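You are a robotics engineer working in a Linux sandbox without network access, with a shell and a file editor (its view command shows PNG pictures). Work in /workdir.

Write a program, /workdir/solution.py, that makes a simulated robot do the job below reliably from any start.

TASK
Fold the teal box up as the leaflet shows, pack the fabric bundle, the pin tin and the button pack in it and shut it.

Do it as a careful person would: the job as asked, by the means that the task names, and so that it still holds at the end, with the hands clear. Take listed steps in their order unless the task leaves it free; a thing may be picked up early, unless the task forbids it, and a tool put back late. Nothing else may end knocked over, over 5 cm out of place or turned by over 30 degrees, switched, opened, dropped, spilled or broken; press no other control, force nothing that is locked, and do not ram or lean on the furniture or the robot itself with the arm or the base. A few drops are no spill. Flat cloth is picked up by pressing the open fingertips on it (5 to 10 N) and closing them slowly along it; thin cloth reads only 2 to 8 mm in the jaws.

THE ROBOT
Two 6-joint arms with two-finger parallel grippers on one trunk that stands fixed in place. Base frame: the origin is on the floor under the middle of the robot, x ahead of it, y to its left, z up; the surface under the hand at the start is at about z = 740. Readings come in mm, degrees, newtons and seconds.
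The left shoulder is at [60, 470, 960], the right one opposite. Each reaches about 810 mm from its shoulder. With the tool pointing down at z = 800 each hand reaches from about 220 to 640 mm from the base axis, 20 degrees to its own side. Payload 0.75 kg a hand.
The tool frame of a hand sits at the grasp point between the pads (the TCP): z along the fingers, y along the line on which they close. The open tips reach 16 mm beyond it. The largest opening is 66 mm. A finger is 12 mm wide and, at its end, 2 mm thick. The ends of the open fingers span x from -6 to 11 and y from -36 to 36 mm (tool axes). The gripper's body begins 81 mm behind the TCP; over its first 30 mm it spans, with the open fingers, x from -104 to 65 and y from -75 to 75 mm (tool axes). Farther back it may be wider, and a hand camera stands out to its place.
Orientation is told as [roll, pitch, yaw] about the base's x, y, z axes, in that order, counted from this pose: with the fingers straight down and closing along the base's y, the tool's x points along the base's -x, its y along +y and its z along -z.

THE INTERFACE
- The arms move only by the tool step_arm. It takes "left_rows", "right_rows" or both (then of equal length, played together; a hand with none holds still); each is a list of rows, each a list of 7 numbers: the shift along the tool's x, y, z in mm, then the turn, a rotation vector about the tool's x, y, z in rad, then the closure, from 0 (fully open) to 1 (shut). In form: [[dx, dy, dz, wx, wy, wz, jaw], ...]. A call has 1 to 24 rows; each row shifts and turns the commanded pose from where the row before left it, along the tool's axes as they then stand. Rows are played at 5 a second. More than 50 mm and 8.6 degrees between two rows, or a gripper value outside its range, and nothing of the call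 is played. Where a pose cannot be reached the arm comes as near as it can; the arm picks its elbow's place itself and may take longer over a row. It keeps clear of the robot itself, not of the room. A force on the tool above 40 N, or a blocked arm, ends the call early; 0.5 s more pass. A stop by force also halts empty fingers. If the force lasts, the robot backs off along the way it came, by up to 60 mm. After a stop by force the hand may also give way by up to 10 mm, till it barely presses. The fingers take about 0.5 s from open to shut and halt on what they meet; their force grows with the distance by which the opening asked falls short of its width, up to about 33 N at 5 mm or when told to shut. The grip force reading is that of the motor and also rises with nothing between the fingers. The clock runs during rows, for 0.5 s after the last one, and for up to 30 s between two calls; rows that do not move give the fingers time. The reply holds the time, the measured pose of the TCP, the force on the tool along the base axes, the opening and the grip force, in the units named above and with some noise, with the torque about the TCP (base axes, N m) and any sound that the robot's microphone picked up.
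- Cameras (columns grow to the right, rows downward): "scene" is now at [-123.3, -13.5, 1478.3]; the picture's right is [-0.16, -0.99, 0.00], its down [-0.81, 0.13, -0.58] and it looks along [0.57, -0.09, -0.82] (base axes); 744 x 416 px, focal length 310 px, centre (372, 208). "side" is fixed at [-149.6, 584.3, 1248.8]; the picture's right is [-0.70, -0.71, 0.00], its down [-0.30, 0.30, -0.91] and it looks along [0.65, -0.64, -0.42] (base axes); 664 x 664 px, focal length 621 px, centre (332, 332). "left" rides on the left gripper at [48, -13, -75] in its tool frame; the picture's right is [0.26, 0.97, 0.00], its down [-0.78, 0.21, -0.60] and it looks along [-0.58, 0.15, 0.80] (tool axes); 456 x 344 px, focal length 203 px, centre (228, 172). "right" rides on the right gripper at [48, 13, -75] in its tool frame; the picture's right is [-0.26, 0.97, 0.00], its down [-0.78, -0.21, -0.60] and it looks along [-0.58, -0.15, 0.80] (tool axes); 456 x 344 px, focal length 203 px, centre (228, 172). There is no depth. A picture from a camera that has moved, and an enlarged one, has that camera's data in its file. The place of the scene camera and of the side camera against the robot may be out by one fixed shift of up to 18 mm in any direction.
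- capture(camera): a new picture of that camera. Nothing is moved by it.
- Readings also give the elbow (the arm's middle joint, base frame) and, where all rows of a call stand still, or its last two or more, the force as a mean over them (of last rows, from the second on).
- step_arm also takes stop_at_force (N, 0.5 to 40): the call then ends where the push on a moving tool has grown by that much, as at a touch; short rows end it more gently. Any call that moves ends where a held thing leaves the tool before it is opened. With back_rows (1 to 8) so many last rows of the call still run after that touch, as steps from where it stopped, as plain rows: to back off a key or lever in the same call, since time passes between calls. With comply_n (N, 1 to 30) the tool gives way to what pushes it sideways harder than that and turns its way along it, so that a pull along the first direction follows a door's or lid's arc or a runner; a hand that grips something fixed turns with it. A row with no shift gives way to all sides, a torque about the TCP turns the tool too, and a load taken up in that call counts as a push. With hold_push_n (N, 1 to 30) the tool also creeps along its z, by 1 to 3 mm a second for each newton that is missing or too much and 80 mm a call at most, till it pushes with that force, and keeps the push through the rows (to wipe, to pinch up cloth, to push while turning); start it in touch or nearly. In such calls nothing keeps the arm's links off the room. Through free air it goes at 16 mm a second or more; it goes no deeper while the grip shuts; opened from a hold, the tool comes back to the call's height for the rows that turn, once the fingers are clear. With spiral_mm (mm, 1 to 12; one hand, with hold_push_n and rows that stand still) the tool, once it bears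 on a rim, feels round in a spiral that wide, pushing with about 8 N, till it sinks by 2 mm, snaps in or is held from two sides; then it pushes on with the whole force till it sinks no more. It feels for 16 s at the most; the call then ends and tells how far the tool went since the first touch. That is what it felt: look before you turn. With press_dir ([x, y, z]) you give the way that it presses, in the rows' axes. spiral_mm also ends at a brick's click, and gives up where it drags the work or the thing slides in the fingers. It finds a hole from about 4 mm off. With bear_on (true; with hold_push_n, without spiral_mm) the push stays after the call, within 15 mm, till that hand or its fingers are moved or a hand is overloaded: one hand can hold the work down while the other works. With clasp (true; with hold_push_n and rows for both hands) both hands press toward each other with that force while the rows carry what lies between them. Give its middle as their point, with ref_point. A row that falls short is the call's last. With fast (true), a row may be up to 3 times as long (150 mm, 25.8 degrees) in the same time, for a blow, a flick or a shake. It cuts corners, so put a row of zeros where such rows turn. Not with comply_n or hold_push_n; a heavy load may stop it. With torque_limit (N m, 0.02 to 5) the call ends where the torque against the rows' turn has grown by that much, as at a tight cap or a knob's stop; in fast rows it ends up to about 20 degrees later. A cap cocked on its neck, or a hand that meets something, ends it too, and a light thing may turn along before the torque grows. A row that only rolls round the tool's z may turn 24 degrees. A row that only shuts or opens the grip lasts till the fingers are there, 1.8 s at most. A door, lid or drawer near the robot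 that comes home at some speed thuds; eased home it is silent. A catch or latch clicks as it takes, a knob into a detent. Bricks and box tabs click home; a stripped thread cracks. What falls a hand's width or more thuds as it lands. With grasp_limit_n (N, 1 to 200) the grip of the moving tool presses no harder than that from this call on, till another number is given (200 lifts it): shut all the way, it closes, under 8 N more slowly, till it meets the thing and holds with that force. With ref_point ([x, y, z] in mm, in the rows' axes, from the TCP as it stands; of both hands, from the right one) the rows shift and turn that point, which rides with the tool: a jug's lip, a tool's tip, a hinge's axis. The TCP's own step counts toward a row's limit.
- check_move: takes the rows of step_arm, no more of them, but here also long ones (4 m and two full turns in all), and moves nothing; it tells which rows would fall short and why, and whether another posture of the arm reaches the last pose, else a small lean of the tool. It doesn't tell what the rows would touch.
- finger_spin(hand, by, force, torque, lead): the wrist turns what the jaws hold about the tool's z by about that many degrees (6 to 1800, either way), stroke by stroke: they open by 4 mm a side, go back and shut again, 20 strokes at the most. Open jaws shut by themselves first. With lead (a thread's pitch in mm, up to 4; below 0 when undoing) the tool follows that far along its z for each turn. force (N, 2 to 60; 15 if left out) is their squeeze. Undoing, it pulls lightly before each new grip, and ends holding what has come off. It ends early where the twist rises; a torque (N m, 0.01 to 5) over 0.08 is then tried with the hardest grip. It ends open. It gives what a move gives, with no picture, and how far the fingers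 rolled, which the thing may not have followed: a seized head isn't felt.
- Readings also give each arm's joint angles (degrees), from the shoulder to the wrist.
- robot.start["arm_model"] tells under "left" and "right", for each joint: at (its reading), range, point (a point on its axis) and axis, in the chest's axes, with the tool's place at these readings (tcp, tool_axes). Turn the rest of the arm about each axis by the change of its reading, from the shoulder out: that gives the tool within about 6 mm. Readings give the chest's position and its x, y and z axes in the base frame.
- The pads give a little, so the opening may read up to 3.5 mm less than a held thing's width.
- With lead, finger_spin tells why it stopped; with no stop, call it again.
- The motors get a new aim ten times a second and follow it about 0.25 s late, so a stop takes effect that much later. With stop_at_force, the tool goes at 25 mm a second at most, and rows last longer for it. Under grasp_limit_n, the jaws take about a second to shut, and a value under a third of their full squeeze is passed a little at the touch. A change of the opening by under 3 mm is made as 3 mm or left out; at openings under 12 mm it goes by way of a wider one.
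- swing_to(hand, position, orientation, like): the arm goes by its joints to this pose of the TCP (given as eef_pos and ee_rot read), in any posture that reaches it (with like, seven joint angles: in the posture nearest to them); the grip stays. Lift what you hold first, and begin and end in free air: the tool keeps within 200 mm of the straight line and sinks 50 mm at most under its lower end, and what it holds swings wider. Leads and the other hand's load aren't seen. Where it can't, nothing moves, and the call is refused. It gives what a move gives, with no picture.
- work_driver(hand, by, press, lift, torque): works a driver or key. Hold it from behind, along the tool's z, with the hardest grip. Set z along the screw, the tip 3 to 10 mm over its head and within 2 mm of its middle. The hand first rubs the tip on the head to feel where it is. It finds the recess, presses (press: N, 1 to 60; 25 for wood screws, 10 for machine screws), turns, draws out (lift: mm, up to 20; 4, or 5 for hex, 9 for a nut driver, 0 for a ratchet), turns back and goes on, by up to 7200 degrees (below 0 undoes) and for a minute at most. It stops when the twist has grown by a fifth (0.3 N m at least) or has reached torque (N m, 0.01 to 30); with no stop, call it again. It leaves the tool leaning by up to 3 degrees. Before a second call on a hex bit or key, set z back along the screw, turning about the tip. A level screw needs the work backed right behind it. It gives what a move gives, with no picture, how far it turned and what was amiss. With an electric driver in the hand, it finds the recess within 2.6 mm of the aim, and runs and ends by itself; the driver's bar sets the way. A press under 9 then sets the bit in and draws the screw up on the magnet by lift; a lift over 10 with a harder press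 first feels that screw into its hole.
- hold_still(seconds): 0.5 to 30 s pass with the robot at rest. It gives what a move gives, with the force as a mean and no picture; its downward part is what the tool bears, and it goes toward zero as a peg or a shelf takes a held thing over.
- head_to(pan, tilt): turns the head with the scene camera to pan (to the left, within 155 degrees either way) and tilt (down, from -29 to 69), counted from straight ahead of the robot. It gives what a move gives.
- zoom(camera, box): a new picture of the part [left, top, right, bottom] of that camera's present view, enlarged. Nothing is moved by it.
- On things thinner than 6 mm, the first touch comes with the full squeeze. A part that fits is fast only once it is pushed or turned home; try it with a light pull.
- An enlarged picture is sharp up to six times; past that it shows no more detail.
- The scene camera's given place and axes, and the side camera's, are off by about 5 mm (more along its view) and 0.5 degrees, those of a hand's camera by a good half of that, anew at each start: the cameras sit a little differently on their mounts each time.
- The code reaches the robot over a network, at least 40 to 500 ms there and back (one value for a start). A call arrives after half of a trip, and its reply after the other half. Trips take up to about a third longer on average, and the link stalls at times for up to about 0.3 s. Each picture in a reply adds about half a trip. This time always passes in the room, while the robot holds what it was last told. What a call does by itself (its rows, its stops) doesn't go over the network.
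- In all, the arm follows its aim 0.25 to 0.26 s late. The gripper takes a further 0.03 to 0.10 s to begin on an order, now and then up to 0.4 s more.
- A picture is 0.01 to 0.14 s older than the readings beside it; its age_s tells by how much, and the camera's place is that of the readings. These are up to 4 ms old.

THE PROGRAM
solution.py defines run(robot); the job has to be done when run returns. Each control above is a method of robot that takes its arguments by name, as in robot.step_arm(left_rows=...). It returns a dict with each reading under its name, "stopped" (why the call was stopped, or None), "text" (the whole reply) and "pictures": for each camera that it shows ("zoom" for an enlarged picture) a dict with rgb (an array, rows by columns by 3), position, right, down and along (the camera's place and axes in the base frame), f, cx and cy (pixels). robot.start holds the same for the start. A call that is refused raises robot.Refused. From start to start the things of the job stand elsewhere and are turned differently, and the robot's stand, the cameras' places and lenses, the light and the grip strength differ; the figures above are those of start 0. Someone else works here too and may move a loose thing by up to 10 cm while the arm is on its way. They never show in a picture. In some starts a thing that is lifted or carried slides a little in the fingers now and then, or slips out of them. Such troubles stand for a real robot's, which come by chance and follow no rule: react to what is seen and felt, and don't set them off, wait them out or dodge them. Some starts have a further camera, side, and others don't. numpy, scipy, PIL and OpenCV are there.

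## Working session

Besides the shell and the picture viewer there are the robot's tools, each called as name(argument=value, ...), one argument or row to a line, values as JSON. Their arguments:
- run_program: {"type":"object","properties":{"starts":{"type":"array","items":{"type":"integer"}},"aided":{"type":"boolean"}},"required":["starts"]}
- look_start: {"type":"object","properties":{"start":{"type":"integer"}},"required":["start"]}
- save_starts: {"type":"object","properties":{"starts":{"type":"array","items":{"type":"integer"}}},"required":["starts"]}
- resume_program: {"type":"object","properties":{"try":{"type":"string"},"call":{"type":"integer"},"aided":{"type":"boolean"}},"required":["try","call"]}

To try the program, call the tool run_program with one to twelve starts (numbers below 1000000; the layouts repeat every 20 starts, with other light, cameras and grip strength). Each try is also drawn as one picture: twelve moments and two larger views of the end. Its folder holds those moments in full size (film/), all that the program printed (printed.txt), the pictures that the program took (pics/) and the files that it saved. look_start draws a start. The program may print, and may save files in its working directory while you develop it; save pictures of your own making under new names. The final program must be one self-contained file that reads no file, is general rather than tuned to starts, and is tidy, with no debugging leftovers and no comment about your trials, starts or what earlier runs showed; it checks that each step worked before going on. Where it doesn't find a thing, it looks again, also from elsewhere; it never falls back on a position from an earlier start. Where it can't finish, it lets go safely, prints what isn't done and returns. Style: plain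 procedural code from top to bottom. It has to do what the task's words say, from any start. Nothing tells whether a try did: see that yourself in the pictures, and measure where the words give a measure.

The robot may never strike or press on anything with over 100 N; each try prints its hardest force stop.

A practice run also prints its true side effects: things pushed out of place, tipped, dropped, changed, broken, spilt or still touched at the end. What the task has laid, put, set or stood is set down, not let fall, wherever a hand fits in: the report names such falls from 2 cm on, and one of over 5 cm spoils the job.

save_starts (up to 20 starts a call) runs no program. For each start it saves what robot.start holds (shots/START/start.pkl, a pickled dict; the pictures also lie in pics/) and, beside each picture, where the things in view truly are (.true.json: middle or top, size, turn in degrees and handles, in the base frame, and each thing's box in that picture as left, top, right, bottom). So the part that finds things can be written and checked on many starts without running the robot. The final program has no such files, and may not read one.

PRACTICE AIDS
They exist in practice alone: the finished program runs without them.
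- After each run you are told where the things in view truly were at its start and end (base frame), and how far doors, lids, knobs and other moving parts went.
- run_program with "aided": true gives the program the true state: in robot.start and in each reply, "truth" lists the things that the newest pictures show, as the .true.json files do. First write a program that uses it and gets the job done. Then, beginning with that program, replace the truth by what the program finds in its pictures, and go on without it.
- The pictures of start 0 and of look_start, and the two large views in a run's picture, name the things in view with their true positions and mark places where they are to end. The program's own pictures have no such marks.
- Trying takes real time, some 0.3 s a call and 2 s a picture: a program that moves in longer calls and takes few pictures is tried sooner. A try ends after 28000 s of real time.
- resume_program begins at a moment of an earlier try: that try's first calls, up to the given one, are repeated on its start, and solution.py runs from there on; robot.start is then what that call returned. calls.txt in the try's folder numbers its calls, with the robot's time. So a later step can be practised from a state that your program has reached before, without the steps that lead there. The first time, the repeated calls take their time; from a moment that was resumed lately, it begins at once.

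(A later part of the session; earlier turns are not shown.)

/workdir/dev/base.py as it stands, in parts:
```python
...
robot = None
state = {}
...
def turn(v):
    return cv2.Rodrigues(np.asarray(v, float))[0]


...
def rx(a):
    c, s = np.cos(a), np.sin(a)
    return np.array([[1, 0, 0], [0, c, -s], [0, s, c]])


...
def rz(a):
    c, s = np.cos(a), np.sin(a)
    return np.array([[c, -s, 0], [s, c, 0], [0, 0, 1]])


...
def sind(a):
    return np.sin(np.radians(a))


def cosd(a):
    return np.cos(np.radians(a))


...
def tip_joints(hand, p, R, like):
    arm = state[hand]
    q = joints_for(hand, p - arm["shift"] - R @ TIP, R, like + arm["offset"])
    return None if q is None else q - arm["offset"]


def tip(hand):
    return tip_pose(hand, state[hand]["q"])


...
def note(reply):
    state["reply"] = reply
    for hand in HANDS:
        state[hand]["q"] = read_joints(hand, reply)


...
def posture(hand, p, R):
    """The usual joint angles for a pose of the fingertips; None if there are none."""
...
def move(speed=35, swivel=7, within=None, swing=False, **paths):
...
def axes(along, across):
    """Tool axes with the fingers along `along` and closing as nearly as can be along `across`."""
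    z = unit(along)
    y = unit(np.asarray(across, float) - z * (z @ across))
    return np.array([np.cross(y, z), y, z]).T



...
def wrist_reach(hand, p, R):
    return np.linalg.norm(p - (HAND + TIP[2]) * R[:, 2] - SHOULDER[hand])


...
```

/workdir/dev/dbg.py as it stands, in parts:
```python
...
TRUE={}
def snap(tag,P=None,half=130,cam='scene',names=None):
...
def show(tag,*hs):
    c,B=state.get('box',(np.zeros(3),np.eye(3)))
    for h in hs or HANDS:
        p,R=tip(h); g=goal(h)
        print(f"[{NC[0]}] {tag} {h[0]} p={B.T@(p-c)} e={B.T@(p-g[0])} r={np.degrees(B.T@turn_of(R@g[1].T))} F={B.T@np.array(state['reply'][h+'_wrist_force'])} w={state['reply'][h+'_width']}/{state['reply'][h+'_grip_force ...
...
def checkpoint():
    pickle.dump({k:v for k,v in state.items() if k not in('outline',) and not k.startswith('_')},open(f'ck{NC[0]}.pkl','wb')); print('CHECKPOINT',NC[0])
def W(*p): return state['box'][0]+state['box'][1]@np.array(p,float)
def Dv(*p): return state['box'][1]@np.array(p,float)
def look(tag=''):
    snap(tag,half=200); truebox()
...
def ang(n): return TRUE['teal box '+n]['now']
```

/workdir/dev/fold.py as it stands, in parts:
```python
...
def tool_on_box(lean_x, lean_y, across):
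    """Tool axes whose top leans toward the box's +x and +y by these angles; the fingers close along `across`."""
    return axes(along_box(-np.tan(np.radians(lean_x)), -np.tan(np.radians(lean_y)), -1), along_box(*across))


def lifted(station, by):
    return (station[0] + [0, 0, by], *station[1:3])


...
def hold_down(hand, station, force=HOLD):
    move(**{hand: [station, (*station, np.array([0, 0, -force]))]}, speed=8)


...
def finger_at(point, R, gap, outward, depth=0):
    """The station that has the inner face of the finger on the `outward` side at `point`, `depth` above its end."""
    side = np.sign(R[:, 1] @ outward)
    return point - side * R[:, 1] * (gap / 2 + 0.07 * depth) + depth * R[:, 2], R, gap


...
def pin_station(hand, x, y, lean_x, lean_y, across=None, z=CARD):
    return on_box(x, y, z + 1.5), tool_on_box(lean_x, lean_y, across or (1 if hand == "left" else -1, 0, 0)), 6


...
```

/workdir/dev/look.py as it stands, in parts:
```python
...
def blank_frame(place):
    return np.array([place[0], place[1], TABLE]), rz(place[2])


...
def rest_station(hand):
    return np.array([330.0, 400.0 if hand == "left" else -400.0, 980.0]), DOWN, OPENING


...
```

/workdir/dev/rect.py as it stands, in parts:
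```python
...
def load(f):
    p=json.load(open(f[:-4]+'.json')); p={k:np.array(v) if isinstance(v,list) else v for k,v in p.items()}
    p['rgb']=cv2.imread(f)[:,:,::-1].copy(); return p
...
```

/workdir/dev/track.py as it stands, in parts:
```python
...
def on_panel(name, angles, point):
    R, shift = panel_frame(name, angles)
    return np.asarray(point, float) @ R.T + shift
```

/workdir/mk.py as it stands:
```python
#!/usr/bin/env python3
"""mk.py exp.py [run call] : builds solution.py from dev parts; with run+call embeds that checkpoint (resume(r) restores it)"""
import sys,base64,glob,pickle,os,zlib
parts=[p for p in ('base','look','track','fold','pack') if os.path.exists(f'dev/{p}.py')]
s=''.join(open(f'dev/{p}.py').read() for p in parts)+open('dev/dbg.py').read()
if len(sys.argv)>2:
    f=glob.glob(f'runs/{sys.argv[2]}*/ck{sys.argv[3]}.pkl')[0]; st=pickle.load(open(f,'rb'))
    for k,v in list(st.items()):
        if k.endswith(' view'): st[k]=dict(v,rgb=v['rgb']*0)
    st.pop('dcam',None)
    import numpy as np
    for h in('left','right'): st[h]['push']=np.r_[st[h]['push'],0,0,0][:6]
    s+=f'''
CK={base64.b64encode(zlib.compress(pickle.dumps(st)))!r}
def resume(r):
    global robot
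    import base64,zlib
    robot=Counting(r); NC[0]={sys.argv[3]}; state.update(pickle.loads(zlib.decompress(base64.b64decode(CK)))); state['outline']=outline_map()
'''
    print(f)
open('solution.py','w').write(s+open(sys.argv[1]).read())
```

```bash
cd /workdir; ls runs | head -50 | tr '\n' ' '; ls runs/001*/pics | head -30; python3 -c "
import json
d=json.load(open('shots/7/pics/000_scene.true.json'))
for t in d[15:]: print(t)
" | cut -c1-260
```

```text
003_start2 004_start2 005_start13 005_start6 006_start13 007_start13 008_start13 009_start13 009_start2 010_start2 011_start2 012_start2 013_start2 014_start2 015_start0 015_start7 016_start0 017_start0 018_start2 019_start2 020_start2 020_start7 021_start7 022_start7 023_start7 024_start7 025_start7 026_start7 027_start7 028_start7 029_start7 030_start7 031_start7 032_start7 033_start7 034_start7 035_start7 036_start7 037_start7 038_start7 039_start7 ls: cannot access 'runs/001*/pics': No such file or directory
Traceback (most recent call last):
  File "<string>", line 4, in <module>
    for t in d[15:]: print(t)
             ~^^^^^
KeyError: slice(15, None, None)
```

```bash
cd /workdir; python3 -c "
import json
d=json.load(open('shots/7/pics/000_scene.true.json'))
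print(d.keys())
for t in d['things'][16:]: print(t)
" | cut -c1-260; ls runs/003_start2/pics runs/004_start2/pics | head -40; ls /tmp/*.png | head -30
```

```text
dict_keys(['time_s', 'things'])
runs/003_start2/pics:
000_left.json
000_left.png
000_right.json
000_right.png
000_scene.json
000_scene.png
000_side.json
000_side.png
002_scene.json
002_scene.png
003_zoom.json
003_zoom.png
004_zoom.json
004_zoom.png
005_zoom.json
005_zoom.png
006_zoom.json
006_zoom.png
007_zoom.json
007_zoom.png
008_zoom.json
008_zoom.png
009_zoom.json
009_zoom.png
010_zoom.json
010_zoom.png

runs/004_start2/pics:
000_left.json
000_left.png
000_right.json
000_right.png
000_scene.json
000_scene.png
000_side.json
000_side.png
009_zoom.json
009_zoom.png
010_zoom.json
/tmp/m.png
```

```bash
cd /workdir; cat mont.py; python3 mont.py /tmp/m.png 3 0.5 runs/003_start2/pics/00[3-9]_zoom.png runs/003_start2/pics/010_zoom.png
```

```text
import sys
from PIL import Image, ImageDraw
def mont(files, out, cols=2, scale=1.0, labels=None):
    ims=[Image.open(f).convert('RGB') for f in files]
    w=int(max(i.width for i in ims)*scale); h=int(max(i.height for i in ims)*scale)
    rows=(len(ims)+cols-1)//cols
    M=Image.new('RGB',(w*cols,h*rows))
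    for k,i in enumerate(ims):
        i=i.resize((int(i.width*scale),int(i.height*scale)),Image.LANCZOS)
        ImageDraw.Draw(i).text((3,3),labels[k] if labels else files[k][-30:],fill=(255,255,0))
        M.paste(i,((k%cols)*w,(k//cols)*h))
    M.save(out)
if __name__=='__main__':
    mont(sys.argv[4:],sys.argv[1],int(sys.argv[2]),float(sys.argv[3]))
```

View /tmp/m.png

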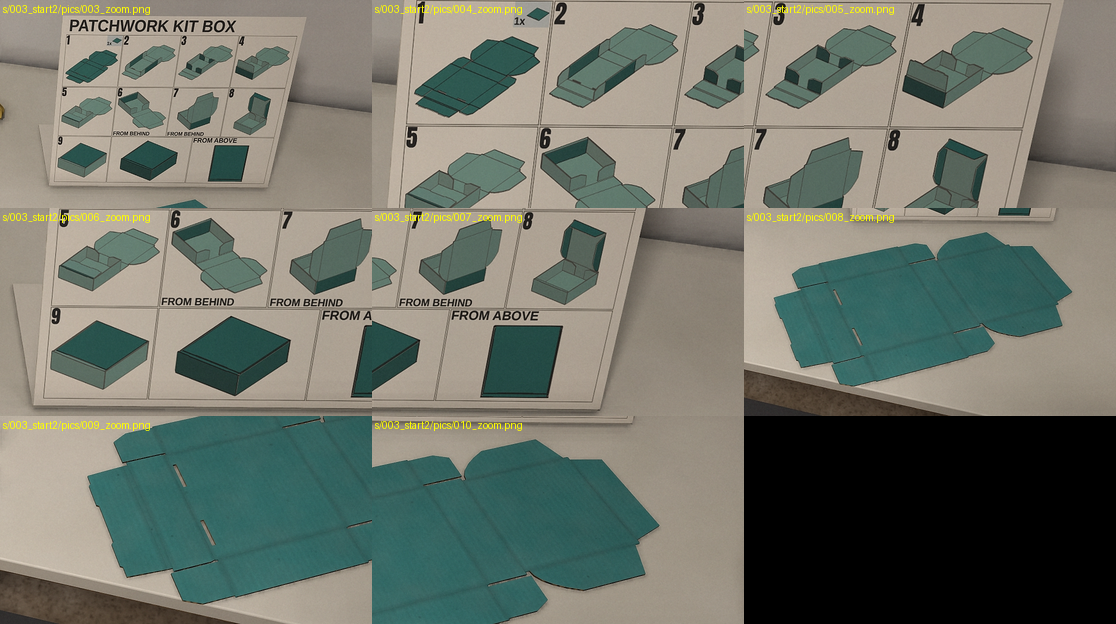

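```bash
cd /workdir; cat > dev/e26.py <<'EOF'
def run(r):
    resume(r); look()
    move(right=rest_station('right'),swing=True,speed=45)
    grip=np.array([0,-83.3,14.]); Rl=state['box'][1].T@tool_on_box(0,0,(0,-1,0))
    def held(box,tilt,gap=0,F=(0,0,0)):
        T=rx(np.radians(tilt)); e=np.array([0,-88,0.])
        return (box[0]+box[1]@(e+T@(grip-e)),box[1]@T@Rl,gap,np.array(F,float))
    s=held(state['box'],0,40)
    move(left=lifted(s,65),within=1.5)
    move(left=[s,held(state['box'],0,22)],speed=12,within=1)
    move(left=[held(state['box'],0)]*3,grasp_limit_n=20); show('pinch','left'); look()
    new=blank_frame([400,15,np.radians(182)])
    move(left=held(new,0),speed=8,swivel=3,within=1.5); show('moved','left'); look('moved')
    move(left=held(new,18),speed=4,swivel=4,within=1.5); show('tilt','left'); snap('tilt',half=280); print([(k,v['centre']) for k,v in TRUE.items() if 'lid' in k or 'flap' in k])
    def L(b,l,lam=0,x=0,n=-1.5): return W(*on_panel('lid',{'back':b,'lid':lam},(x,137.4+l,1.5+n)))
    def u(p,lean,gap=60,F=(0,0,0)): return (*finger_at(p,tool_on_box(0,lean,(0,1,0)),gap,Dv(0,1,0)),Dv(*F))
    move(right=u(W(0,375,70),48),swing=True); move(right=[u(W(0,372,10),48),u(W(0,318,10),48)],speed=12)
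    move(right=u(W(0,315,50),48),speed=8); show('under','right'); snap('under',half=280)
    move(left=held(new,0,F=(0,0,-10)),speed=4); look('down')
    move(right=[u(L(b,182,lam),lean) for b,lam,lean in((15,3,48),(35,6,48),(60,8,46),(80,9,45),(91,12,45))],speed=10); show('up','right'); snap('up',half=280)
    note(robot.hold_still(seconds=6))
    move(right=[u(L(b,182,lam),lean,66) for b,lam,lean in((70,6,45),(45,4,48),(25,2,58))],speed=10); snap('rel',half=280)
    move(right=u(L(25,250,2),58,66),speed=10); look('rest')
    checkpoint()
EOF
python3 mk.py dev/e26.py 039_start7 329; python3 dev/fake.py -v 2>&1 | tail -20
```

```text
runs/039_start7/ck329.pkl
  run 851 n10 apart38 | r q4>43 reach463 plat105 dq5 body195 q=[ 14 -12 116   1  78  14]
  run 857 n3 apart317 | l q4>72 reach556 plat140 dq8 body176 q=[-52  45  64   0  72 -68]
  run 858 n8 apart321 | l q4>64 reach541 plat140 dq1 body111 q=[-52  51  66   0  64 -68]
  run 859 n3 apart340 | l q4>64 reach537 plat140 dq0 body111 q=[-52  51  66   0  64 -68]
  run 861 n9 apart347 | l q4>57 reach533 plat142 dq3 body111 q=[-48  44  79   0  57 -47]
  run 862 n6 apart401 | l q4>37 reach491 plat153 dq6 body84 q=[-42  37  95 -21  37 -25]
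  run 865 n17 apart411 | r q4>78 reach515 plat150 dq8 body101 q=[ -7  46  74  44  87 143]
  run 865 n11 apart375 | r q4>77 reach515 plat206 dq2 body41 q=[ -1  49  81  48  77 139]
  run 866 n6 apart366 | r q4>77 reach495 plat207 dq1 body48 q=[  0  44  82  47  79 142]
  run 867 n3 apart327 | l q4>43 reach502 plat153 dq10 body94 q=[-48  44  79   0  57 -47]
Traceback (most recent call last):
  File "/workdir/dev/fake.py", line 38, in <module>
    G['run'](Rb()); print('calls',n[0])
    ~~~~~~~~^^^^^^
  File "<string>", line 868, in run
  File "<string>", line 323, in move
  File "<string>", line 251, in lay_out
x.Trouble: the right hand can't reach [ 436. -111.  995.]
```

```bash
cd /workdir; sed -i 's/tool_on_box(0,lean,(0,1,0)),gap/tool_on_box(0,lean,(0,-1,0)),gap/' dev/e26.py; python3 mk.py dev/e26.py 039_start7 329; python3 dev/fake.py -v 2>&1 | tail -8
```

```text
runs/039_start7/ck329.pkl
  run 865 n8 apart402 | r q4>79 reach515 plat162 dq7 body101 q=[ -6  47  72  44  88 -37]
  run 865 n11 apart375 | r q4>77 reach515 plat202 dq2 body41 q=[  0  50  79  48  77 -40]
  run 866 n6 apart366 | r q4>78 reach495 plat210 dq1 body48 q=[  0  45  80  47  80 -37]
  run 867 n3 apart327 | l q4>43 reach502 plat153 dq10 body94 q=[-48  44  79   0  57 -47]
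  run 868 n39 apart107 | r q4>74 reach519 plat206 dq1 body88 q=[32 29 71 47 74  4]
  run 870 n31 apart115 | r q4>75 reach517 plat207 dq2 body120 q=[ -1  42  79  54  89 -35]
  run 871 n7 apart322 | r q4>90 reach520 plat227 dq2 body124 q=[ -7  43  70  52  98 -33]
calls 15
```

resume_program(
  try="039_start7",
  call=329,
  aided=true,
)

```text
start 7: the program ran to its end; ended at 677 s after 35 calls; force stops 0; side effects: kit box front is still touched; kit box inner is still touched; picture: runs/040_start7/film.png
truly, at the start (base frame, mm): teal box middle [336.0, -103.0, 741.0], turned -126.0 degrees; fabric bundle middle [247.0, 299.0, 749.0], turned 159.0 degrees; teal box inside top [337.0, -104.0, 743.0], turned -126.0 degrees; pin tin middle [349.0, 299.0, 749.0], turned 171.0 degrees; button pack middle [464.0, 263.0, 749.0], turned 75.0 degrees; teal box front wall middle [245.0, -37.0, 741.0], turned to -0.0 degrees (shut 90.0, open 0.0); teal box left front ear middle [308.0, 50.0, 741.0], turned to -0.0 degrees (shut 90.0, open 0.0); teal box wall top middle [222.0, -20.0, 741.0], turned to -0.0 degrees (shut 90.0, open 0.0); teal box inner wall middle [199.0, -3.0, 741.0], turned to -0.0 degrees (shut 90.0, open 0.0); teal box left side middle [399.0, -17.0, 741.0], turned to -0.0 degrees (shut 90.0, open 0.0); teal box right front ear middle [182.0, -123.0, 741.0], turned to -0.0 degrees (shut 90.0, open 0.0); teal box right side middle [272.0, -190.0, 741.0], turned to -0.0 degrees (shut 90.0, open 0.0); teal box back wall middle [426.0, -169.0, 741.0], turned to -0.0 degrees (shut 90.0, open 0.0); teal box left back ear middle [489.0, -83.0, 741.0], turned to 0.0 degrees (shut 90.0, open 0.0); thread cone middle [595.0, 615.0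, 771.0], turned -90.0 degrees; teal box right back ear middle [362.0, -255.0, 741.0], turned to 0.0 degrees (shut 90.0, open 0.0)
truly, at the end (base frame, mm): teal box middle [400.0, 15.0, 741.0], turned -178.0 degrees; fabric bundle middle [247.0, 299.0, 749.0], turned 159.0 degrees; teal box inside top [400.0, 13.0, 743.0], turned -178.0 degrees; pin tin middle [349.0, 299.0, 749.0], turned 171.0 degrees; button pack middle [464.0, 263.0, 749.0], turned 75.0 degrees; teal box inner wall middle [396.0, 95.0, 768.0], turned to 99.7 degrees (shut 90.0, open 0.0); teal box front wall middle [396.0, 101.0, 767.0], turned to 89.7 degrees (shut 90.0, open 0.0); teal box wall top middle [396.0, 98.0, 793.0], turned to 80.7 degrees (shut 90.0, open 0.0); teal box lid flap middle [413.0, -293.0, 815.0], turned to 1.2 degrees (shut 90.0, open 0.0); teal box left side middle [482.0, 18.0, 767.0], turned to 88.8 degrees (shut 90.0, open 0.0); teal box right side middle [318.0, 11.0, 767.0], turned to 89.3 degrees (shut 90.0, open 0.0); teal box left back ear middle [457.0, -70.0, 768.0], turned to 81.6 degrees (shut 90.0, open 0.0); teal box right back ear middle [350.0, -75.0, 767.0], turned to 82.0 degrees (shut 90.0, open 0.0); teal box lid middle [409.0, -198.0, 776.0], turned to 17.7 degrees (shut 90.0, open 0.0); teal box back wall middle [405.0, -97.0, 743.0], turned to 4.3 degrees (shut 90.0, open 0.0); teal box left lid wing middle [506.0, -197.0, 778.0], turned to 1.1 degrees (shut 90.0, open 0.0)
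truly, parts that move: teal box front wall turns from 90 (shut) to 0 (open) degrees: -0 at the start, -0 to 90.5 on the way, 89.7 at the end; teal box left front ear turns from 90 (shut) to 0 (open) degrees: -0 at the start, -0 to -0 on the way, -0 at the end; teal box wall top turns from 90 (shut) to 0 (open) degrees: -0 at the start, -0 to 97.5 on the way, 80.7 at the end; teal box inner wall turns from 90 (shut) to 0 (open) degrees: -0 at the start, -0 to 109 on the way, 99.7 at the end; teal box left side turns from 90 (shut) to 0 (open) degrees: -0 at the start, -0 to 91.9 on the way, 88.8 at the end; teal box right front ear turns from 90 (shut) to 0 (open) degrees: -0 at the start, -0 to 89.6 on the way, 89.6 at the end; teal box right side turns from 90 (shut) to 0 (open) degrees: -0 at the start, -0 to 91.6 on the way, 89.3 at the end; teal box back wall turns from 90 (shut) to 0 (open) degrees: -0 at the start, -2.1 to 4.3 on the way, 4.3 at the end
[331] : box [410.0, -38.0, 742.0] y-162.0 t0 WT=80 IW=99 FW=90 RFE=90 LS=89 RS=91 LBE=81 RBE=82 RLW=1
[341] pinch l p=[  0.1 -83.   14.1] e=[0.1 0.3 0.1] r=[0.2 0.1 0. ] F=[ 2.9 -6.2  0.8] w=8.5/22.6
[342] : box [410.0, -38.0, 742.0] y-162.0 t0 IW=100 FW=90 WT=81 LS=89 RS=91 LBE=81 RBE=82 RLW=1
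[345] moved l p=[ -29.6 -133.    15. ] e=[0.2 0.6 1. ] r=[ 0.1  0.3 -0.4] F=[ 3.1 -7.9  3. ] w=8.5/23.2
[346] moved: box [399.0, 14.0, 742.0] y-178.0 t0 IW=100 FW=90 WT=81 LS=89 RS=91 LBE=81 RBE=82 RLW=1
[348] tilt l p=[ -0.1 -89.1  15. ] e=[ 0.9 -0.3  0.2] r=[ 0.4 -0.3  0.2] F=[-8.1  9.1 -5.9] w=8.5/22.8
[349] tilt: box [399.0, 20.0, 769.0] y-178.0 t18 IW=100 FW=90 WT=81 LS=89 RS=91 LBE=81 RBE=82 BW=-2 RLW=1
[('teal box lid', [408.0, -190.0, 830.0]), ('teal box right lid wing', [311.0, -197.0, 832.0]), ('teal box lid flap', [412.0, -289.0, 856.0])]
[352] under r p=[ -1.6 292.7  74.9] e=[-1.6 -2.2  2.6] r=[-0.9  0.1 -0.7] F=[-9.6 -0.5 -8.4] w=60.0/0.0
[353] under: box [400.0, 20.0, 769.0] y-178.0 t18 IW=100 FW=90 WT=81 L=4 LS=89 RS=91 LLW=1 RLW=1 LBE=81 RBE=82
[355] down: box [400.0, 15.0, 745.0] y-177.0 t2 IW=100 FW=90 WT=81 LF=3 L=17 LS=89 RS=90 RLW=1 LLW=1 LBE=81 RBE=82
[357] up r p=[ -0.8  28.1 255.2] e=[-0.8  3.2  4. ] r=[-0.2 -0.2 -0.7] F=[11.5  8.3 -3.4] w=60.0/0.0
[358] up: box [400.0, 15.0, 741.0] y-177.0 t0 IW=100 FW=90 WT=81 LS=89 RS=89 LBE=82 RBE=82 BW=4 L=18 LLW=1 RLW=1
[362] rel: box [400.0, 15.0, 741.0] y-178.0 t0 IW=100 FW=90 WT=81 LF=1 LS=89 RS=89 L=18 LLW=1 RLW=1 LBE=82 RBE=82
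[364] rest: box [400.0, 15.0, 741.0] y-178.0 t0 IW=100 FW=90 WT=81 LF=1 LS=89 RS=89 LBE=82 RBE=82 L=18 BW=4 LLW=1
CHECKPOINT 364
```

```bash
cd /workdir; cat > dev/e27.py <<'EOF'
def on_lid(back,lid,x,l,n=0):
    return W(*on_panel('lid',{'back':back,'lid':lid},(x,137.4+l,1.5+n)))
def lid_tool(rise,skew=0,roll=0):
    up,face=Dv(0,cosd(rise),sind(rise)),Dv(0,-sind(rise),cosd(rise))
    return turn(up*np.radians(roll))@axes(-cosd(skew)*up-sind(skew)*Dv(1,0,0),face)
def run(r):
    resume(r); look()
    p,R=tip('left')
    move(left=[(p,R,0),(p,R,36),(p,R,36),(p+[0,0,70],R,36)],grasp_limit_n=200,speed=20)
    pin=pin_station('left',0,35,0,-28)
    move(left=lifted(pin,75),swing=True); look(); pin=pin_station('left',0,35,0,-28)
    move(left=lifted(pin,8),within=2); hold_down('left',pin,22)
    b0,l0=ang('back wall'),ang('lid')
    def s(b,lam,l=150,gap=0,T=0): return (on_lid(b,lam,0,l),lid_tool(b+lam,12),gap,T*Dv(0,cosd(b+lam),sind(b+lam)))
    move(right=s(b0,l0,225,50),within=3); move(right=[s(b0,l0,150,40),s(b0,l0,150,12)],speed=15,within=2)
    move(right=[s(b0,l0)]*3); show('pinch','right'); snap('',half=280)
    for b,T in((22,4),(35,4),(50,4),(70,3),(88,2)):
        move(right=s(b,0,T=T),speed=8); show(f'b{b}','right'); snap('',half=280)
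    note(robot.hold_still(seconds=4))
    move(right=[s(70,0),s(55,0),s(55,0,gap=50),s(52,0,gap=50)],speed=12); move(right=s(50,0,225,50),speed=20); look('rest')
    checkpoint()
EOF
python3 mk.py dev/e27.py 040_start7 364; python3 dev/fake.py -v 2>&1 | tail -18
```

```text
runs/040_start7/ck364.pkl
  run 857 n9 apart329 | l q4>57 reach508 plat154 dq2 body111 q=[-48  37  77   0  66 -47]
  run 859 n10 apart271 | l q4>44 reach517 plat136 dq8 body121 q=[ -49   42   75  -25   44 -123]
  run 860 n3 apart274 | l q4>37 reach515 plat143 dq4 body54 q=[ -49   49   75  -29   37 -118]
  hold_down 735 n8 apart283 | l q4>36 reach516 plat143 dq0 body46 q=[ -49   50   75  -30   36 -117]
  run 863 n4 apart250 | r q4>55 reach355 plat149 dq7 body155 q=[  2   9 125  69  55 -41]
  run 863 n8 apart194 | r q4>46 reach320 plat147 dq2 body115 q=[ 12  17 126  82  46 -49]
  run 864 n3 apart197 | r q4>46 reach319 plat147 dq0 body115 q=[ 12  17 126  82  46 -49]
  run 866 n6 apart201 | r q4>49 reach318 plat143 dq5 body41 q=[  2  34 126  95  67 -73]
  run 866 n6 apart199 | r q4>51 reach316 plat148 dq4 body51 q=[ 10  19 127  87  51 -55]
  run 866 n7 apart170 | r q4>39 reach349 plat146 dq6 body116 q=[ 22   9 120  59  39 -19]
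  run 866 n9 apart129 | r q4>38 reach431 plat146 dq7 body184 q=[39 12 99 12 48 34]
  run 866 n8 apart88 | r q4>51 reach522 plat162 dq4 body254 q=[51 28 71 -7 73 52]
  run 868 n13 apart94 | r q4>38 reach506 plat146 dq9 body184 q=[ 24   9 118  54  38 -13]
  run 868 n4 apart172 | r q4>41 reach356 plat147 dq3 body196 q=[ 14   1 118  50  50 -12]
calls 14
```

resume_program(
  try="040_start7",
  call=364,
  aided=true,
)

```text
start 7: the program ran to its end; ended at 718 s after 29 calls; force stops 0; side effects: kit box is still touched; picture: runs/041_start7/film.png
truly, at the start (base frame, mm): teal box middle [336.0, -103.0, 741.0], turned -126.0 degrees; fabric bundle middle [247.0, 299.0, 749.0], turned 159.0 degrees; teal box inside top [337.0, -104.0, 743.0], turned -126.0 degrees; pin tin middle [349.0, 299.0, 749.0], turned 171.0 degrees; button pack middle [464.0, 263.0, 749.0], turned 75.0 degrees; teal box front wall middle [245.0, -37.0, 741.0], turned to -0.0 degrees (shut 90.0, open 0.0); teal box left front ear middle [308.0, 50.0, 741.0], turned to -0.0 degrees (shut 90.0, open 0.0); teal box wall top middle [222.0, -20.0, 741.0], turned to -0.0 degrees (shut 90.0, open 0.0); teal box inner wall middle [199.0, -3.0, 741.0], turned to -0.0 degrees (shut 90.0, open 0.0); teal box left side middle [399.0, -17.0, 741.0], turned to -0.0 degrees (shut 90.0, open 0.0); teal box right front ear middle [182.0, -123.0, 741.0], turned to -0.0 degrees (shut 90.0, open 0.0); teal box right side middle [272.0, -190.0, 741.0], turned to -0.0 degrees (shut 90.0, open 0.0); teal box back wall middle [426.0, -169.0, 741.0], turned to -0.0 degrees (shut 90.0, open 0.0); teal box left back ear middle [489.0, -83.0, 741.0], turned to 0.0 degrees (shut 90.0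, open 0.0); thread cone middle [595.0, 615.0, 771.0], turned -90.0 degrees; teal box right back ear middle [362.0, -255.0, 741.0], turned to 0.0 degrees (shut 90.0, open 0.0)
truly, at the end (base frame, mm): teal box middle [400.0, 17.0, 741.0], turned -177.0 degrees; fabric bundle middle [247.0, 299.0, 749.0], turned 159.0 degrees; teal box inside top [400.0, 15.0, 743.0], turned -177.0 degrees; pin tin middle [349.0, 299.0, 749.0], turned 171.0 degrees; button pack middle [464.0, 263.0, 749.0], turned 75.0 degrees; teal box lid flap middle [411.0, -228.0, 911.0], turned to 0.9 degrees (shut 90.0, open 0.0); teal box right back ear middle [350.0, -72.0, 768.0], turned to 83.1 degrees (shut 90.0, open 0.0); teal box left back ear middle [457.0, -67.0, 768.0], turned to 83.0 degrees (shut 90.0, open 0.0); teal box back wall middle [405.0, -91.0, 755.0], turned to 31.4 degrees (shut 90.0, open 0.0); teal box right side middle [318.0, 13.0, 767.0], turned to 88.7 degrees (shut 90.0, open 0.0); teal box left side middle [482.0, 21.0, 767.0], turned to 88.6 degrees (shut 90.0, open 0.0); teal box inner wall middle [396.0, 97.0, 768.0], turned to 98.8 degrees (shut 90.0, open 0.0); teal box front wall middle [396.0, 104.0, 767.0], turned to 89.5 degrees (shut 90.0, open 0.0); teal box wall top middle [396.0, 100.0, 793.0], turned to 80.3 degrees (shut 90.0, open 0.0); teal box lid middle [408.0, -164.0, 832.0], turned to 19.6 degrees (shut 90.0, open 0.0); teal box right lid wing middle [311.0, -170.0, 834.0], turned to 1.1 degrees (shut 90.0, open 0.0)
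truly, parts that move: teal box front wall turns from 90 (shut) to 0 (open) degrees: -0 at the start, -0 to 90.4 on the way, 89.5 at the end; teal box left front ear turns from 90 (shut) to 0 (open) degrees: -0 at the start, -0 to -0 on the way, -0 at the end; teal box wall top turns from 90 (shut) to 0 (open) degrees: -0 at the start, -0 to 80.7 on the way, 80.3 at the end; teal box inner wall turns from 90 (shut) to 0 (open) degrees: -0 at the start, -0 to 99.8 on the way, 98.8 at the end; teal box left side turns from 90 (shut) to 0 (open) degrees: -0 at the start, -0 to 88.8 on the way, 88.6 at the end; teal box right front ear turns from 90 (shut) to 0 (open) degrees: -0 at the start, -0 to -0 on the way, -0 at the end; teal box right side turns from 90 (shut) to 0 (open) degrees: -0 at the start, -0 to 91.3 on the way, 88.7 at the end; teal box back wall turns from 90 (shut) to 0 (open) degrees: -0 at the start, -2.1 to 72.2 on the way, 31.4 at the end
[366] : box [400.0, 15.0, 741.0] y-178.0 t0 IW=100 FW=90 WT=81 LF=1 LS=89 RS=89 LBE=82 RBE=82 L=18 BW=4 LLW=1
[369] : box [400.0, 15.0, 741.0] y-178.0 t0 RBE=82 LBE=82 RS=89 LF=1 LS=89 WT=80 IW=99 BW=4 FW=90 L=18 LLW=1
[378] pinch r p=[  0.6 275.   60.6] e=[ 0.6 -1.4 -0.9] r=[-0.1 -0.2 -0.4] F=[ 7.2 -0.5  5.6] w=1.8/33.0
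[379] : box [400.0, 16.0, 741.0] y-178.0 t0 LF=1 RBE=82 LBE=82 L=18 RS=89 LS=89 BW=4 IW=99 FW=90 WT=80 RLW=1
[380] b22 r p=[  0.6 272.3  72.2] e=[ 0.6 -0.5 -4.6] r=[-0.1 -0.1 -0.5] F=[ -4.9 -12.3 -16.8] w=2.0/32.8
[381] : box [400.0, 16.0, 741.0] y-178.0 t0 LF=1 RBE=82 LBE=82 L=8 RS=89 LS=89 BW=14 IW=99 FW=90 WT=80 RLW=1
[382] b35 r p=[  1.5 252.8 111.2] e=[ 1.5  1.7 -5.5] r=[-0.6 -0.4 -1.1] F=[ -1.9 -10.2 -18.6] w=2.0/33.2
[383] : box [399.0, 16.0, 741.0] y-178.0 t0 LF=1 RBE=82 LBE=82 L=11 RS=89 BW=25 LS=89 IW=99 FW=90 WT=80 RLW=1
[384] b50 r p=[  1.5 221.1 147.6] e=[ 1.5  5.5 -7.8] r=[-0.1 -0.9 -0.4] F=[ -0.3  -4.7 -16. ] w=2.0/33.1
[385] : box [399.0, 16.0, 741.0] y-178.0 t0 LF=1 RBE=84 LBE=84 BW=34 L=18 RS=89 LS=89 IW=99 FW=90 WT=80 RLW=1
[386] b70 r p=[  0.7 161.  186.8] e=[ 0.7  5.8 -3.5] r=[ 0.2 -0.4 -0.2] F=[12.6  8.1 -9.5] w=2.0/32.6
[387] : box [400.0, 16.0, 741.0] y-178.0 t0 LF=1 BW=55 RBE=87 LBE=86 RS=89 L=17 LS=89 IW=99 FW=90 WT=80 RLW=1
[388] b88 r p=[  0.7  97.  201.7] e=[ 0.7  3.5 -0.5] r=[ 0.4 -0.3  0.1] F=[14.4 14.1 -8.4] w=2.0/32.5
[389] : box [400.0, 16.0, 741.0] y-178.0 t0 LF=1 BW=72 RBE=88 LBE=88 RS=89 L=19 LS=89 IW=99 FW=90 WT=80 RLW=1
[393] rest: box [400.0, 17.0, 741.0] y-178.0 t0 RBE=83 LBE=83 BW=31 RS=89 LS=89 IW=99 FW=90 WT=80 L=20 RLW=1
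CHECKPOINT 393
```

```bash
cd /workdir; cat > dev/e28.py <<'EOF'
def on_lid(back,lid,x,l,n=0):
    return W(*on_panel('lid',{'back':back,'lid':lid},(x,137.4+l,1.5+n)))
def lid_tool(rise,skew=0,roll=0):
    up,face=Dv(0,cosd(rise),sind(rise)),Dv(0,-sind(rise),cosd(rise))
    return turn(up*np.radians(roll))@axes(-cosd(skew)*up-sind(skew)*Dv(1,0,0),face)
def run(r):
    resume(r); look()
    for sg in(1,-1):
        b,lam=(31,20) if 'FAKE' in globals() else (ang('back wall'),ang('lid'))
        def w(th,gap,l=126,rho=32): return (on_lid(b,lam,sg*(77.2+rho*cosd(th)),l,rho*sind(th)),lid_tool(b+lam,sg*12*th/105,-sg*th),gap)
        def j(x,gap,behind,l=118): return (on_lid(b,lam,sg*x,l,-1.5-behind+gap/2),lid_tool(b+lam),gap)
        move(right=w(0,50,225,40),swing=True); move(right=[w(0,50,160,40),w(0,30)],within=2,speed=25)
        move(right=[w(0,0)]*4,grasp_limit_n=8); show('pinch','right')
        move(right=[w(th,0) for th in(30,60,85,108)],speed=6); show('108','right'); snap('',half=280)
        move(right=[w(90,0),w(75,0),w(70,20),w(65,20),w(65,20,165)],grasp_limit_n=200,speed=15); look('rel')
        b,lam=(31,20) if 'FAKE' in globals() else (ang('back wall'),ang('lid'))
        move(right=[w(40,20,175,50),j(128,34,8,170),j(125,34,8)],within=2,speed=20,swivel=8)
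        F=Dv(-sg*1.5,0,0)
        move(right=[(*j(100,34,8),F),(*j(75,34,5),F)],speed=6); show('75','right'); snap('',half=280)
        move(right=[(*j(50,34,0),F),j(48,22,0),j(48,22,0)],speed=6); show('48','right'); snap('',half=280)
        note(robot.hold_still(seconds=4))
        move(right=[j(50,40,0),j(55,62,6),j(55,62,6,225)],speed=20); look('wing')
    checkpoint()
    b,lam=(31,20) if 'FAKE' in globals() else (ang('back wall'),ang('lid'))
    def f(th,gap,rho=26):
        R=lid_tool(b+lam+th,40)
        return (on_lid(b,lam,0,163.4+rho*cosd(th),rho*sind(th)),R,gap)
    move(right=f(0,50,70),swing=True); move(right=f(0,30),within=2,speed=20)
    move(right=[f(0,0)]*4,grasp_limit_n=8); show('pinch','right')
    move(right=[f(th,0) for th in(30,60,85,105)],speed=6); show('105','right'); snap('',half=280)
    move(right=[f(85,0),f(70,0),f(65,20),f(60,24),f(60,24,75)],grasp_limit_n=200,speed=15); look('rel')
    checkpoint()
EOF
python3 mk.py dev/e28.py 041_start7 393; python3 dev/fake.py -v 2>&1 | tail -28
```

```text
runs/041_start7/ck393.pkl
  run 860 n4 apart227 | r q4>52 reach340 plat104 dq4 body231 q=[ 17 -11 133  47  58 -11]
  run 860 n6 apart167 | r q4>41 reach289 plat88 dq4 body154 q=[ 28   4 133  62  41 -21]
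  run 861 n4 apart176 | r q4>41 reach289 plat88 dq0 body154 q=[ 28   4 133  62  41 -21]
  run 862 n18 apart141 | r q4>37 reach377 plat81 dq9 body155 q=[ 33  10 114  35  51 117]
  run 863 n11 apart142 | r q4>38 reach370 plat99 dq7 body177 q=[ 31  -2 126  41  45  69]
  run 865 n14 apart164 | r q4>39 reach317 plat75 dq9 body152 q=[ 32   3 135  64  39 -20]
  run 867 n10 apart141 | r q4>39 reach324 plat80 dq1 body152 q=[ 28  10 125  59  43 -18]
  run 868 n8 apart133 | r q4>44 reach349 plat97 dq1 body154 q=[ 26  13 120  57  45 -17]
  run 870 n8 apart129 | r q4>45 reach354 plat116 dq3 body159 q=[ 17  -1 118  46  61  -7]
  run 860 n6 apart216 | r q4>63 reach502 plat179 dq7 body231 q=[10 29 77 42 74 -4]
  run 860 n6 apart170 | r q4>61 reach499 plat235 dq3 body154 q=[17 36 81 45 61 -7]
  run 861 n4 apart178 | r q4>61 reach489 plat235 dq0 body154 q=[17 36 81 45 61 -7]
  run 862 n18 apart142 | r q4>54 reach504 plat206 dq5 body155 q=[ 27  26  89  30  54 -97]
  run 863 n11 apart143 | r q4>56 reach502 plat213 dq5 body198 q=[ 20  30  78  35  70 -60]
  run 865 n14 apart169 | r q4>63 reach522 plat239 dq6 body152 q=[18 39 75 44 63 -4]
  run 867 n10 apart142 | r q4>57 reach502 plat230 dq2 body152 q=[20 31 90 48 57 -8]
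  run 868 n8 apart133 | r q4>54 reach456 plat214 dq1 body154 q=[ 21  27  98  49  54 -10]
  run 870 n8 apart128 | r q4>54 reach452 plat216 dq2 body159 q=[13 17 93 43 69 -4]
! run 876 n7 apart204 | r q4>13 reach429 plat129 dq8 body206 q=[ 24 -10 138  96  13 -53]
! run 876 n4 apart196 | r q4>12 reach264 plat112 dq16 body171 q=[ 30  -2 139 143  13 -97]
! run 877 n4 apart203 | r q4>13 reach263 plat112 dq0 body171 q=[ 30  -2 139 143  13 -97]
! run 878 n17 apart45 | r q4>3 reach470 plat93 dq38 body120 q=[  63   39   89  117  -92 -122]
  run 879 n12 apart53 | r q4>57 reach462 plat102 dq5 body132 q=[  57   12  101  132  -64 -111]
calls 23
```

```bash
cd /workdir; cat > dev/g5.py <<'EOF'
import sys; sys.path.insert(0,'/workdir/dev')
from geo import *
W,Dv=on_box,along_box
state['box']=blank_frame([400,15,np.radians(182)])
def on_lid(back,lid,x,l,n=0):
    return W(*on_panel('lid',{'back':back,'lid':lid},(x,137.4+l,1.5+n)))
def lid_tool(rise,skew=0,roll=0):
    up,face=Dv(0,cosd(rise),sind(rise)),Dv(0,-sind(rise),cosd(rise))
    return turn(up*np.radians(roll))@axes(-cosd(skew)*up-sind(skew)*Dv(1,0,0),face)
for b,lam in((31,20),(42,20)):
  for skew in(0,10,20,55,70,90):
   for flip in (0,1):
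    q=None; out=[]
    for th in range(0,106,5):
        p=on_lid(b,lam,0 if skew<60 else 35,163.4+26*cosd(th),26*sind(th)); R=lid_tool(b+lam+th,skew)@rz(np.pi*flip)
        q=posture('right',p,R) if q is None else tip_joints('right',p,R,q)
        if q is None: break
        out.append(np.r_[np.degrees(q),wrist_reach('right',p,R)])
    o=np.array(out)
    if len(o): print(b,skew,flip,len(o),'q4',np.abs(o[:,4]).min().round(),'q3',o[[0,-1],3].round(),'q5',o[[0,-1],5].round(),'reach',o[:,6].min().round(),o[:,6].max().round(),'q2',o[:,2].max().round())
EOF
python3 dev/g5.py
```

```text
31 0 0 22 q4 57.0 q3 [ 47. -46.] q5 [-12.  40.] reach 387.0 584.0 q2 111.0
31 0 1 22 q4 56.0 q3 [ 47. -45.] q5 [167. 221.] reach 387.0 584.0 q2 112.0
31 10 0 22 q4 44.0 q3 [ 52. -48.] q5 [-16.  44.] reach 353.0 559.0 q2 119.0
31 10 1 22 q4 43.0 q3 [ 52. -48.] q5 [164. 225.] reach 353.0 559.0 q2 121.0
31 20 0 22 q4 30.0 q3 [ 60. -52.] q5 [-22.  48.] reach 319.0 531.0 q2 127.0
31 20 1 22 q4 29.0 q3 [ 61. -52.] q5 [157. 229.] reach 319.0 531.0 q2 128.0
31 55 0 22 q4 27.0 q3 [ 26. 104.] q5 [  28. -113.] reach 237.0 417.0 q2 145.0
31 55 1 22 q4 28.0 q3 [-153.  -76.] q5 [  28. -112.] reach 237.0 417.0 q2 145.0
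31 70 0 22 q4 56.0 q3 [50. 93.] q5 [ 23. -99.] reach 214.0 353.0 q2 150.0
31 70 1 22 q4 57.0 q3 [-129.  -87.] q5 [ 23. -98.] reach 214.0 353.0 q2 150.0
31 90 0 22 q4 83.0 q3 [-115. -111.] q5 [-153. -262.] reach 251.0 289.0 q2 143.0
31 90 1 22 q4 84.0 q3 [-115. -111.] q5 [ 27. -81.] reach 251.0 289.0 q2 142.0
42 0 0 18 q4 60.0 q3 [ 30. -45.] q5 [11. 33.] reach 427.0 601.0 q2 101.0
42 0 1 19 q4 59.0 q3 [ 30. -51.] q5 [-169. -151.] reach 427.0 607.0 q2 102.0
42 10 0 22 q4 47.0 q3 [ 28. -65.] q5 [13. 25.] reach 396.0 597.0 q2 109.0
42 10 1 22 q4 46.0 q3 [ 28. -63.] q5 [-167. -152.] reach 396.0 597.0 q2 110.0
42 20 0 22 q4 33.0 q3 [ 23. -62.] q5 [19. 35.] reach 365.0 570.0 q2 117.0
42 20 1 22 q4 32.0 q3 [ 23. -61.] q5 [-160. -143.] reach 365.0 570.0 q2 118.0
42 55 0 22 q4 27.0 q3 [-109.  -77.] q5 [161.  54.] reach 285.0 455.0 q2 135.0
42 55 1 22 q4 28.0 q3 [-110.  -77.] q5 [ -18. -125.] reach 285.0 455.0 q2 135.0
42 70 1 22 q4 55.0 q3 [-112.  -86.] q5 [  -4. -114.] reach 259.0 388.0 q2 141.0
42 90 0 22 q4 81.0 q3 [-111. -108.] q5 [-174. -281.] reach 281.0 317.0 q2 136.0
42 90 1 22 q4 81.0 q3 [-111. -108.] q5 [   7. -100.] reach 281.0 317.0 q2 136.0
```

```bash
cd /workdir; sed -i 's/R=lid_tool(b+lam+th,40)/R=lid_tool(b+lam+th,20)/; s/^    def f(th,gap,rho=26):/    let_up("left",70); move(left=rest_station("left"),swing=True,speed=45)\n&/' dev/e28.py; python3 mk.py dev/e28.py 041_start7 393; python3 dev/fake.py -v 2>&1 | tail -8
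```

```text
runs/041_start7/ck393.pkl
  let_up 740 n9 apart187 | l q4>36 reach518 plat141 dq3 body46 q=[ -49   42   74  -22   44 -122]
  run 873 n14 apart204 | l q4>47 reach509 plat148 dq8 body143 q=[-15 -13 117   0  77 -12]
  run 877 n4 apart551 | r q4>40 reach423 plat151 dq8 body225 q=[ 15  -3 125  54  40 -16]
  run 877 n4 apart555 | r q4>33 reach324 plat135 dq3 body191 q=[ 20   2 126  61  33 -22]
  run 878 n4 apart555 | r q4>33 reach320 plat135 dq0 body191 q=[ 20   2 126  61  33 -22]
! run 879 n17 apart322 | r q4>31 reach533 plat122 dq16 body130 q=[ 59  48  67 -52 110  48]
  run 880 n12 apart323 | r q4>73 reach524 plat129 dq5 body145 q=[ 51  19  84 -28  81  52]
calls 25
```

resume_program(
  try="041_start7",
  call=393,
  aided=true,
)

```text
start 7: the program ran to its end; ended at 803 s after 48 calls; force stops 0; side effects: none; picture: runs/042_start7/film.png
truly, at the start (base frame, mm): teal box middle [336.0, -103.0, 741.0], turned -126.0 degrees; fabric bundle middle [247.0, 299.0, 749.0], turned 159.0 degrees; teal box inside top [337.0, -104.0, 743.0], turned -126.0 degrees; pin tin middle [349.0, 299.0, 749.0], turned 171.0 degrees; button pack middle [464.0, 263.0, 749.0], turned 75.0 degrees; teal box front wall middle [245.0, -37.0, 741.0], turned to -0.0 degrees (shut 90.0, open 0.0); teal box left front ear middle [308.0, 50.0, 741.0], turned to -0.0 degrees (shut 90.0, open 0.0); teal box wall top middle [222.0, -20.0, 741.0], turned to -0.0 degrees (shut 90.0, open 0.0); teal box inner wall middle [199.0, -3.0, 741.0], turned to -0.0 degrees (shut 90.0, open 0.0); teal box left side middle [399.0, -17.0, 741.0], turned to -0.0 degrees (shut 90.0, open 0.0); teal box right front ear middle [182.0, -123.0, 741.0], turned to -0.0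 degrees (shut 90.0, open 0.0); teal box right side middle [272.0, -190.0, 741.0], turned to -0.0 degrees (shut 90.0, open 0.0); teal box back wall middle [426.0, -169.0, 741.0], turned to -0.0 degrees (shut 90.0, open 0.0); teal box left back ear middle [489.0, -83.0, 741.0], turned to 0.0 degrees (shut 90.0, open 0.0); thread cone middle [595.0, 615.0, 771.0], turned -90.0 degrees; teal box right back ear middle [362.0, -255.0, 741.0], turned to 0.0 degrees (shut 90.0, open 0.0)
truly, at the end (base frame, mm): teal box middle [403.0, 9.0, 741.0], turned 175.0 degrees; fabric bundle middle [247.0, 299.0, 749.0], turned 159.0 degrees; teal box inside top [403.0, 7.0, 743.0], turned 175.0 degrees; pin tin middle [349.0, 299.0, 749.0], turned 171.0 degrees; button pack middle [464.0, 263.0, 749.0], turned 75.0 degrees; teal box lid flap middle [384.0, -219.0, 913.0], turned to 48.3 degrees (shut 90.0, open 0.0); teal box lid middle [388.0, -173.0, 828.0], turned to 26.3 degrees (shut 90.0, open 0.0); teal box right lid wing middle [311.0, -153.0, 843.0], turned to 86.5 degrees (shut 90.0, open 0.0); teal box left lid wing middle [478.0, -170.0, 840.0], turned to 51.4 degrees (shut 90.0, open 0.0); teal box back wall middle [394.0, -100.0, 753.0], turned to 25.8 degrees (shut 90.0, open 0.0); teal box right back ear middle [342.0, -73.0, 768.0], turned to 81.7 degrees (shut 90.0, open 0.0); teal box left back ear middle [449.0, -83.0, 768.0], turned to 81.4 degrees (shut 90.0, open 0.0); teal box right side middle [321.0, 16.0, 767.0], turned to 88.6 degrees (shut 90.0, open 0.0); teal box left side middle [485.0, 2.0, 767.0], turned to 88.6 degrees (shut 90.0, open 0.0); teal box wall top middle [410.0, 92.0, 793.0], turned to 80.3 degrees (shut 90.0, open 0.0); teal box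 inner wall middle [410.0, 89.0, 768.0], turned to 98.8 degrees (shut 90.0, open 0.0)
truly, parts that move: teal box front wall turns from 90 (shut) to 0 (open) degrees: -0 at the start, -0 to 89.7 on the way, 89.5 at the end; teal box left front ear turns from 90 (shut) to 0 (open) degrees: -0 at the start, -0 to -0 on the way, -0 at the end; teal box wall top turns from 90 (shut) to 0 (open) degrees: -0 at the start, -0 to 80.7 on the way, 80.3 at the end; teal box inner wall turns from 90 (shut) to 0 (open) degrees: -0 at the start, -0 to 99.7 on the way, 98.8 at the end; teal box left side turns from 90 (shut) to 0 (open) degrees: -0 at the start, -0 to 88.8 on the way, 88.6 at the end; teal box right front ear turns from 90 (shut) to 0 (open) degrees: -0 at the start, -0 to -0 on the way, -0 at the end; teal box right side turns from 90 (shut) to 0 (open) degrees: -0 at the start, -0 to 89.3 on the way, 88.6 at the end; teal box back wall turns from 90 (shut) to 0 (open) degrees: -0 at the start, -0 to 72.2 on the way, 25.8 at the end
[395] : box [400.0, 17.0, 741.0] y-177.0 t0 RBE=83 LBE=83 BW=31 RS=89 LS=89 IW=99 FW=90 WT=80 L=20 RLW=1
[399] pinch r p=[107.3 208.9 126.2] e=[-1.9 -0.3  0.3] r=[-0.3  0.2 -0.4] F=[3.7 2.  1. ] w=2.5/9.0
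[400] 108 r p=[ 70.2 185.5 146.8] e=[ 2.9 -0.1  1.7] r=[-0.5 -0.2  0.2] F=[13.9  4.2 -1.3] w=2.8/6.0
[401] : box [400.0, 17.0, 741.0] y-177.0 t0 RLW=106 RBE=83 LBE=83 BW=32 RS=89 LS=89 L=20 IW=99 FW=90 WT=80
[403] rel: box [400.0, 17.0, 741.0] y-177.0 t0 RBE=83 LBE=83 BW=31 RS=89 LS=89 RLW=53 IW=99 FW=90 WT=80 L=18
[406] 75 r p=[ 74.3 198.7 123.5] e=[-0.7  0.3 -1.2] r=[-0.5 -0.5 -0.8] F=[14.1  3.6  1.9] w=35.0/0.0
[407] : box [400.0, 18.0, 741.0] y-177.0 t0 RLW=118 RBE=82 LBE=82 RS=89 BW=25 LS=89 L=25 IW=99 FW=90 WT=80
[408] 48 r p=[ 47.4 199.9 122.6] e=[-0.6  0.8 -1.4] r=[-0.3 -0.6 -0.4] F=[9.2 3.2 3.4] w=22.0/2.1
[409] : box [400.0, 18.0, 741.0] y-177.0 t0 RLW=152 L=24 RBE=82 LBE=82 RS=89 BW=26 LS=89 IW=99 FW=90 WT=80
[412] wing: box [400.0, 18.0, 741.0] y-177.0 t0 RBE=82 LBE=82 BW=27 RS=89 LS=89 IW=99 FW=90 WT=80 RLW=86 L=23
[417] pinch r p=[-111.5  212.   123.6] e=[-2.3 -0.4  2.1] r=[-0.2  0.5 -0.3] F=[-4.   0.7  0.3] w=2.5/5.1
[418] 108 r p=[-70.5 189.5 145.1] e=[-3.2  0.5  4.2] r=[-0.9  0.2 -1. ] F=[-15.7  -6.7  -2.5] w=4.2/4.8
[419] : box [400.0, 18.0, 741.0] y-178.0 t0 LLW=100 RBE=82 LBE=82 BW=29 RS=89 LS=89 L=22 IW=99 FW=90 WT=80
[421] rel: box [400.0, 18.0, 741.0] y-177.0 t0 RBE=82 LBE=82 RS=89 BW=26 LS=89 LLW=51 IW=99 FW=90 WT=80 L=23
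[425] 75 r p=[-78.2 202.9 123. ] e=[-3.2  1.   3.5] r=[-0.1  0.8 -0.2] F=[-21.8  -2.9  -3.3] w=33.8/0.1
[426] : box [399.0, 17.0, 741.0] y-180.0 t0 LLW=91 RBE=82 LBE=82 RS=89 BW=26 LS=89 IW=99 L=21 FW=90 WT=80
[427] 48 r p=[-57.2 207.2 124.9] e=[-9.2  4.6  6.1] r=[-0.3  1.1 -1. ] F=[-17.3  -2.8  -3.4] w=22.8/1.8
[428] : box [400.0, 16.0, 741.0] y175.0 t0 LLW=95 RBE=82 LBE=82 RS=89 BW=26 LS=89 IW=99 L=24 FW=90 WT=80
[431] wing: box [400.0, 16.0, 741.0] y175.0 t0 RBE=83 LBE=83 BW=31 RS=89 LS=89 IW=99 FW=90 WT=80 LLW=51 L=19
CHECKPOINT 431
[437] pinch r p=[  0.7 253.  170.1] e=[ 0.7 -0.8 -0.9] r=[-0.1  0.1 -0.2] F=[-0.4 -0.2  2.7] w=2.5/8.7
[438] 105 r p=[ -0.6 211.5 162.9] e=[-0.6 -2.   0.3] r=[-0.5 -0.1 -0.4] F=[ 6.4 15.3  2.5] w=3.2/7.1
[439] : box [399.0, 14.0, 752.0] y175.0 t7 LF=95 L=34 RLW=86 LLW=51 BW=26 RBE=82 LBE=82 RS=89 LS=89 WT=80 IW=99
[441] rel: box [403.0, 9.0, 741.0] y175.0 t0 LF=48 L=26 RLW=86 LLW=51 BW=26 RBE=82 LBE=81 RS=89 LS=89 WT=80 IW=99
CHECKPOINT 441
```

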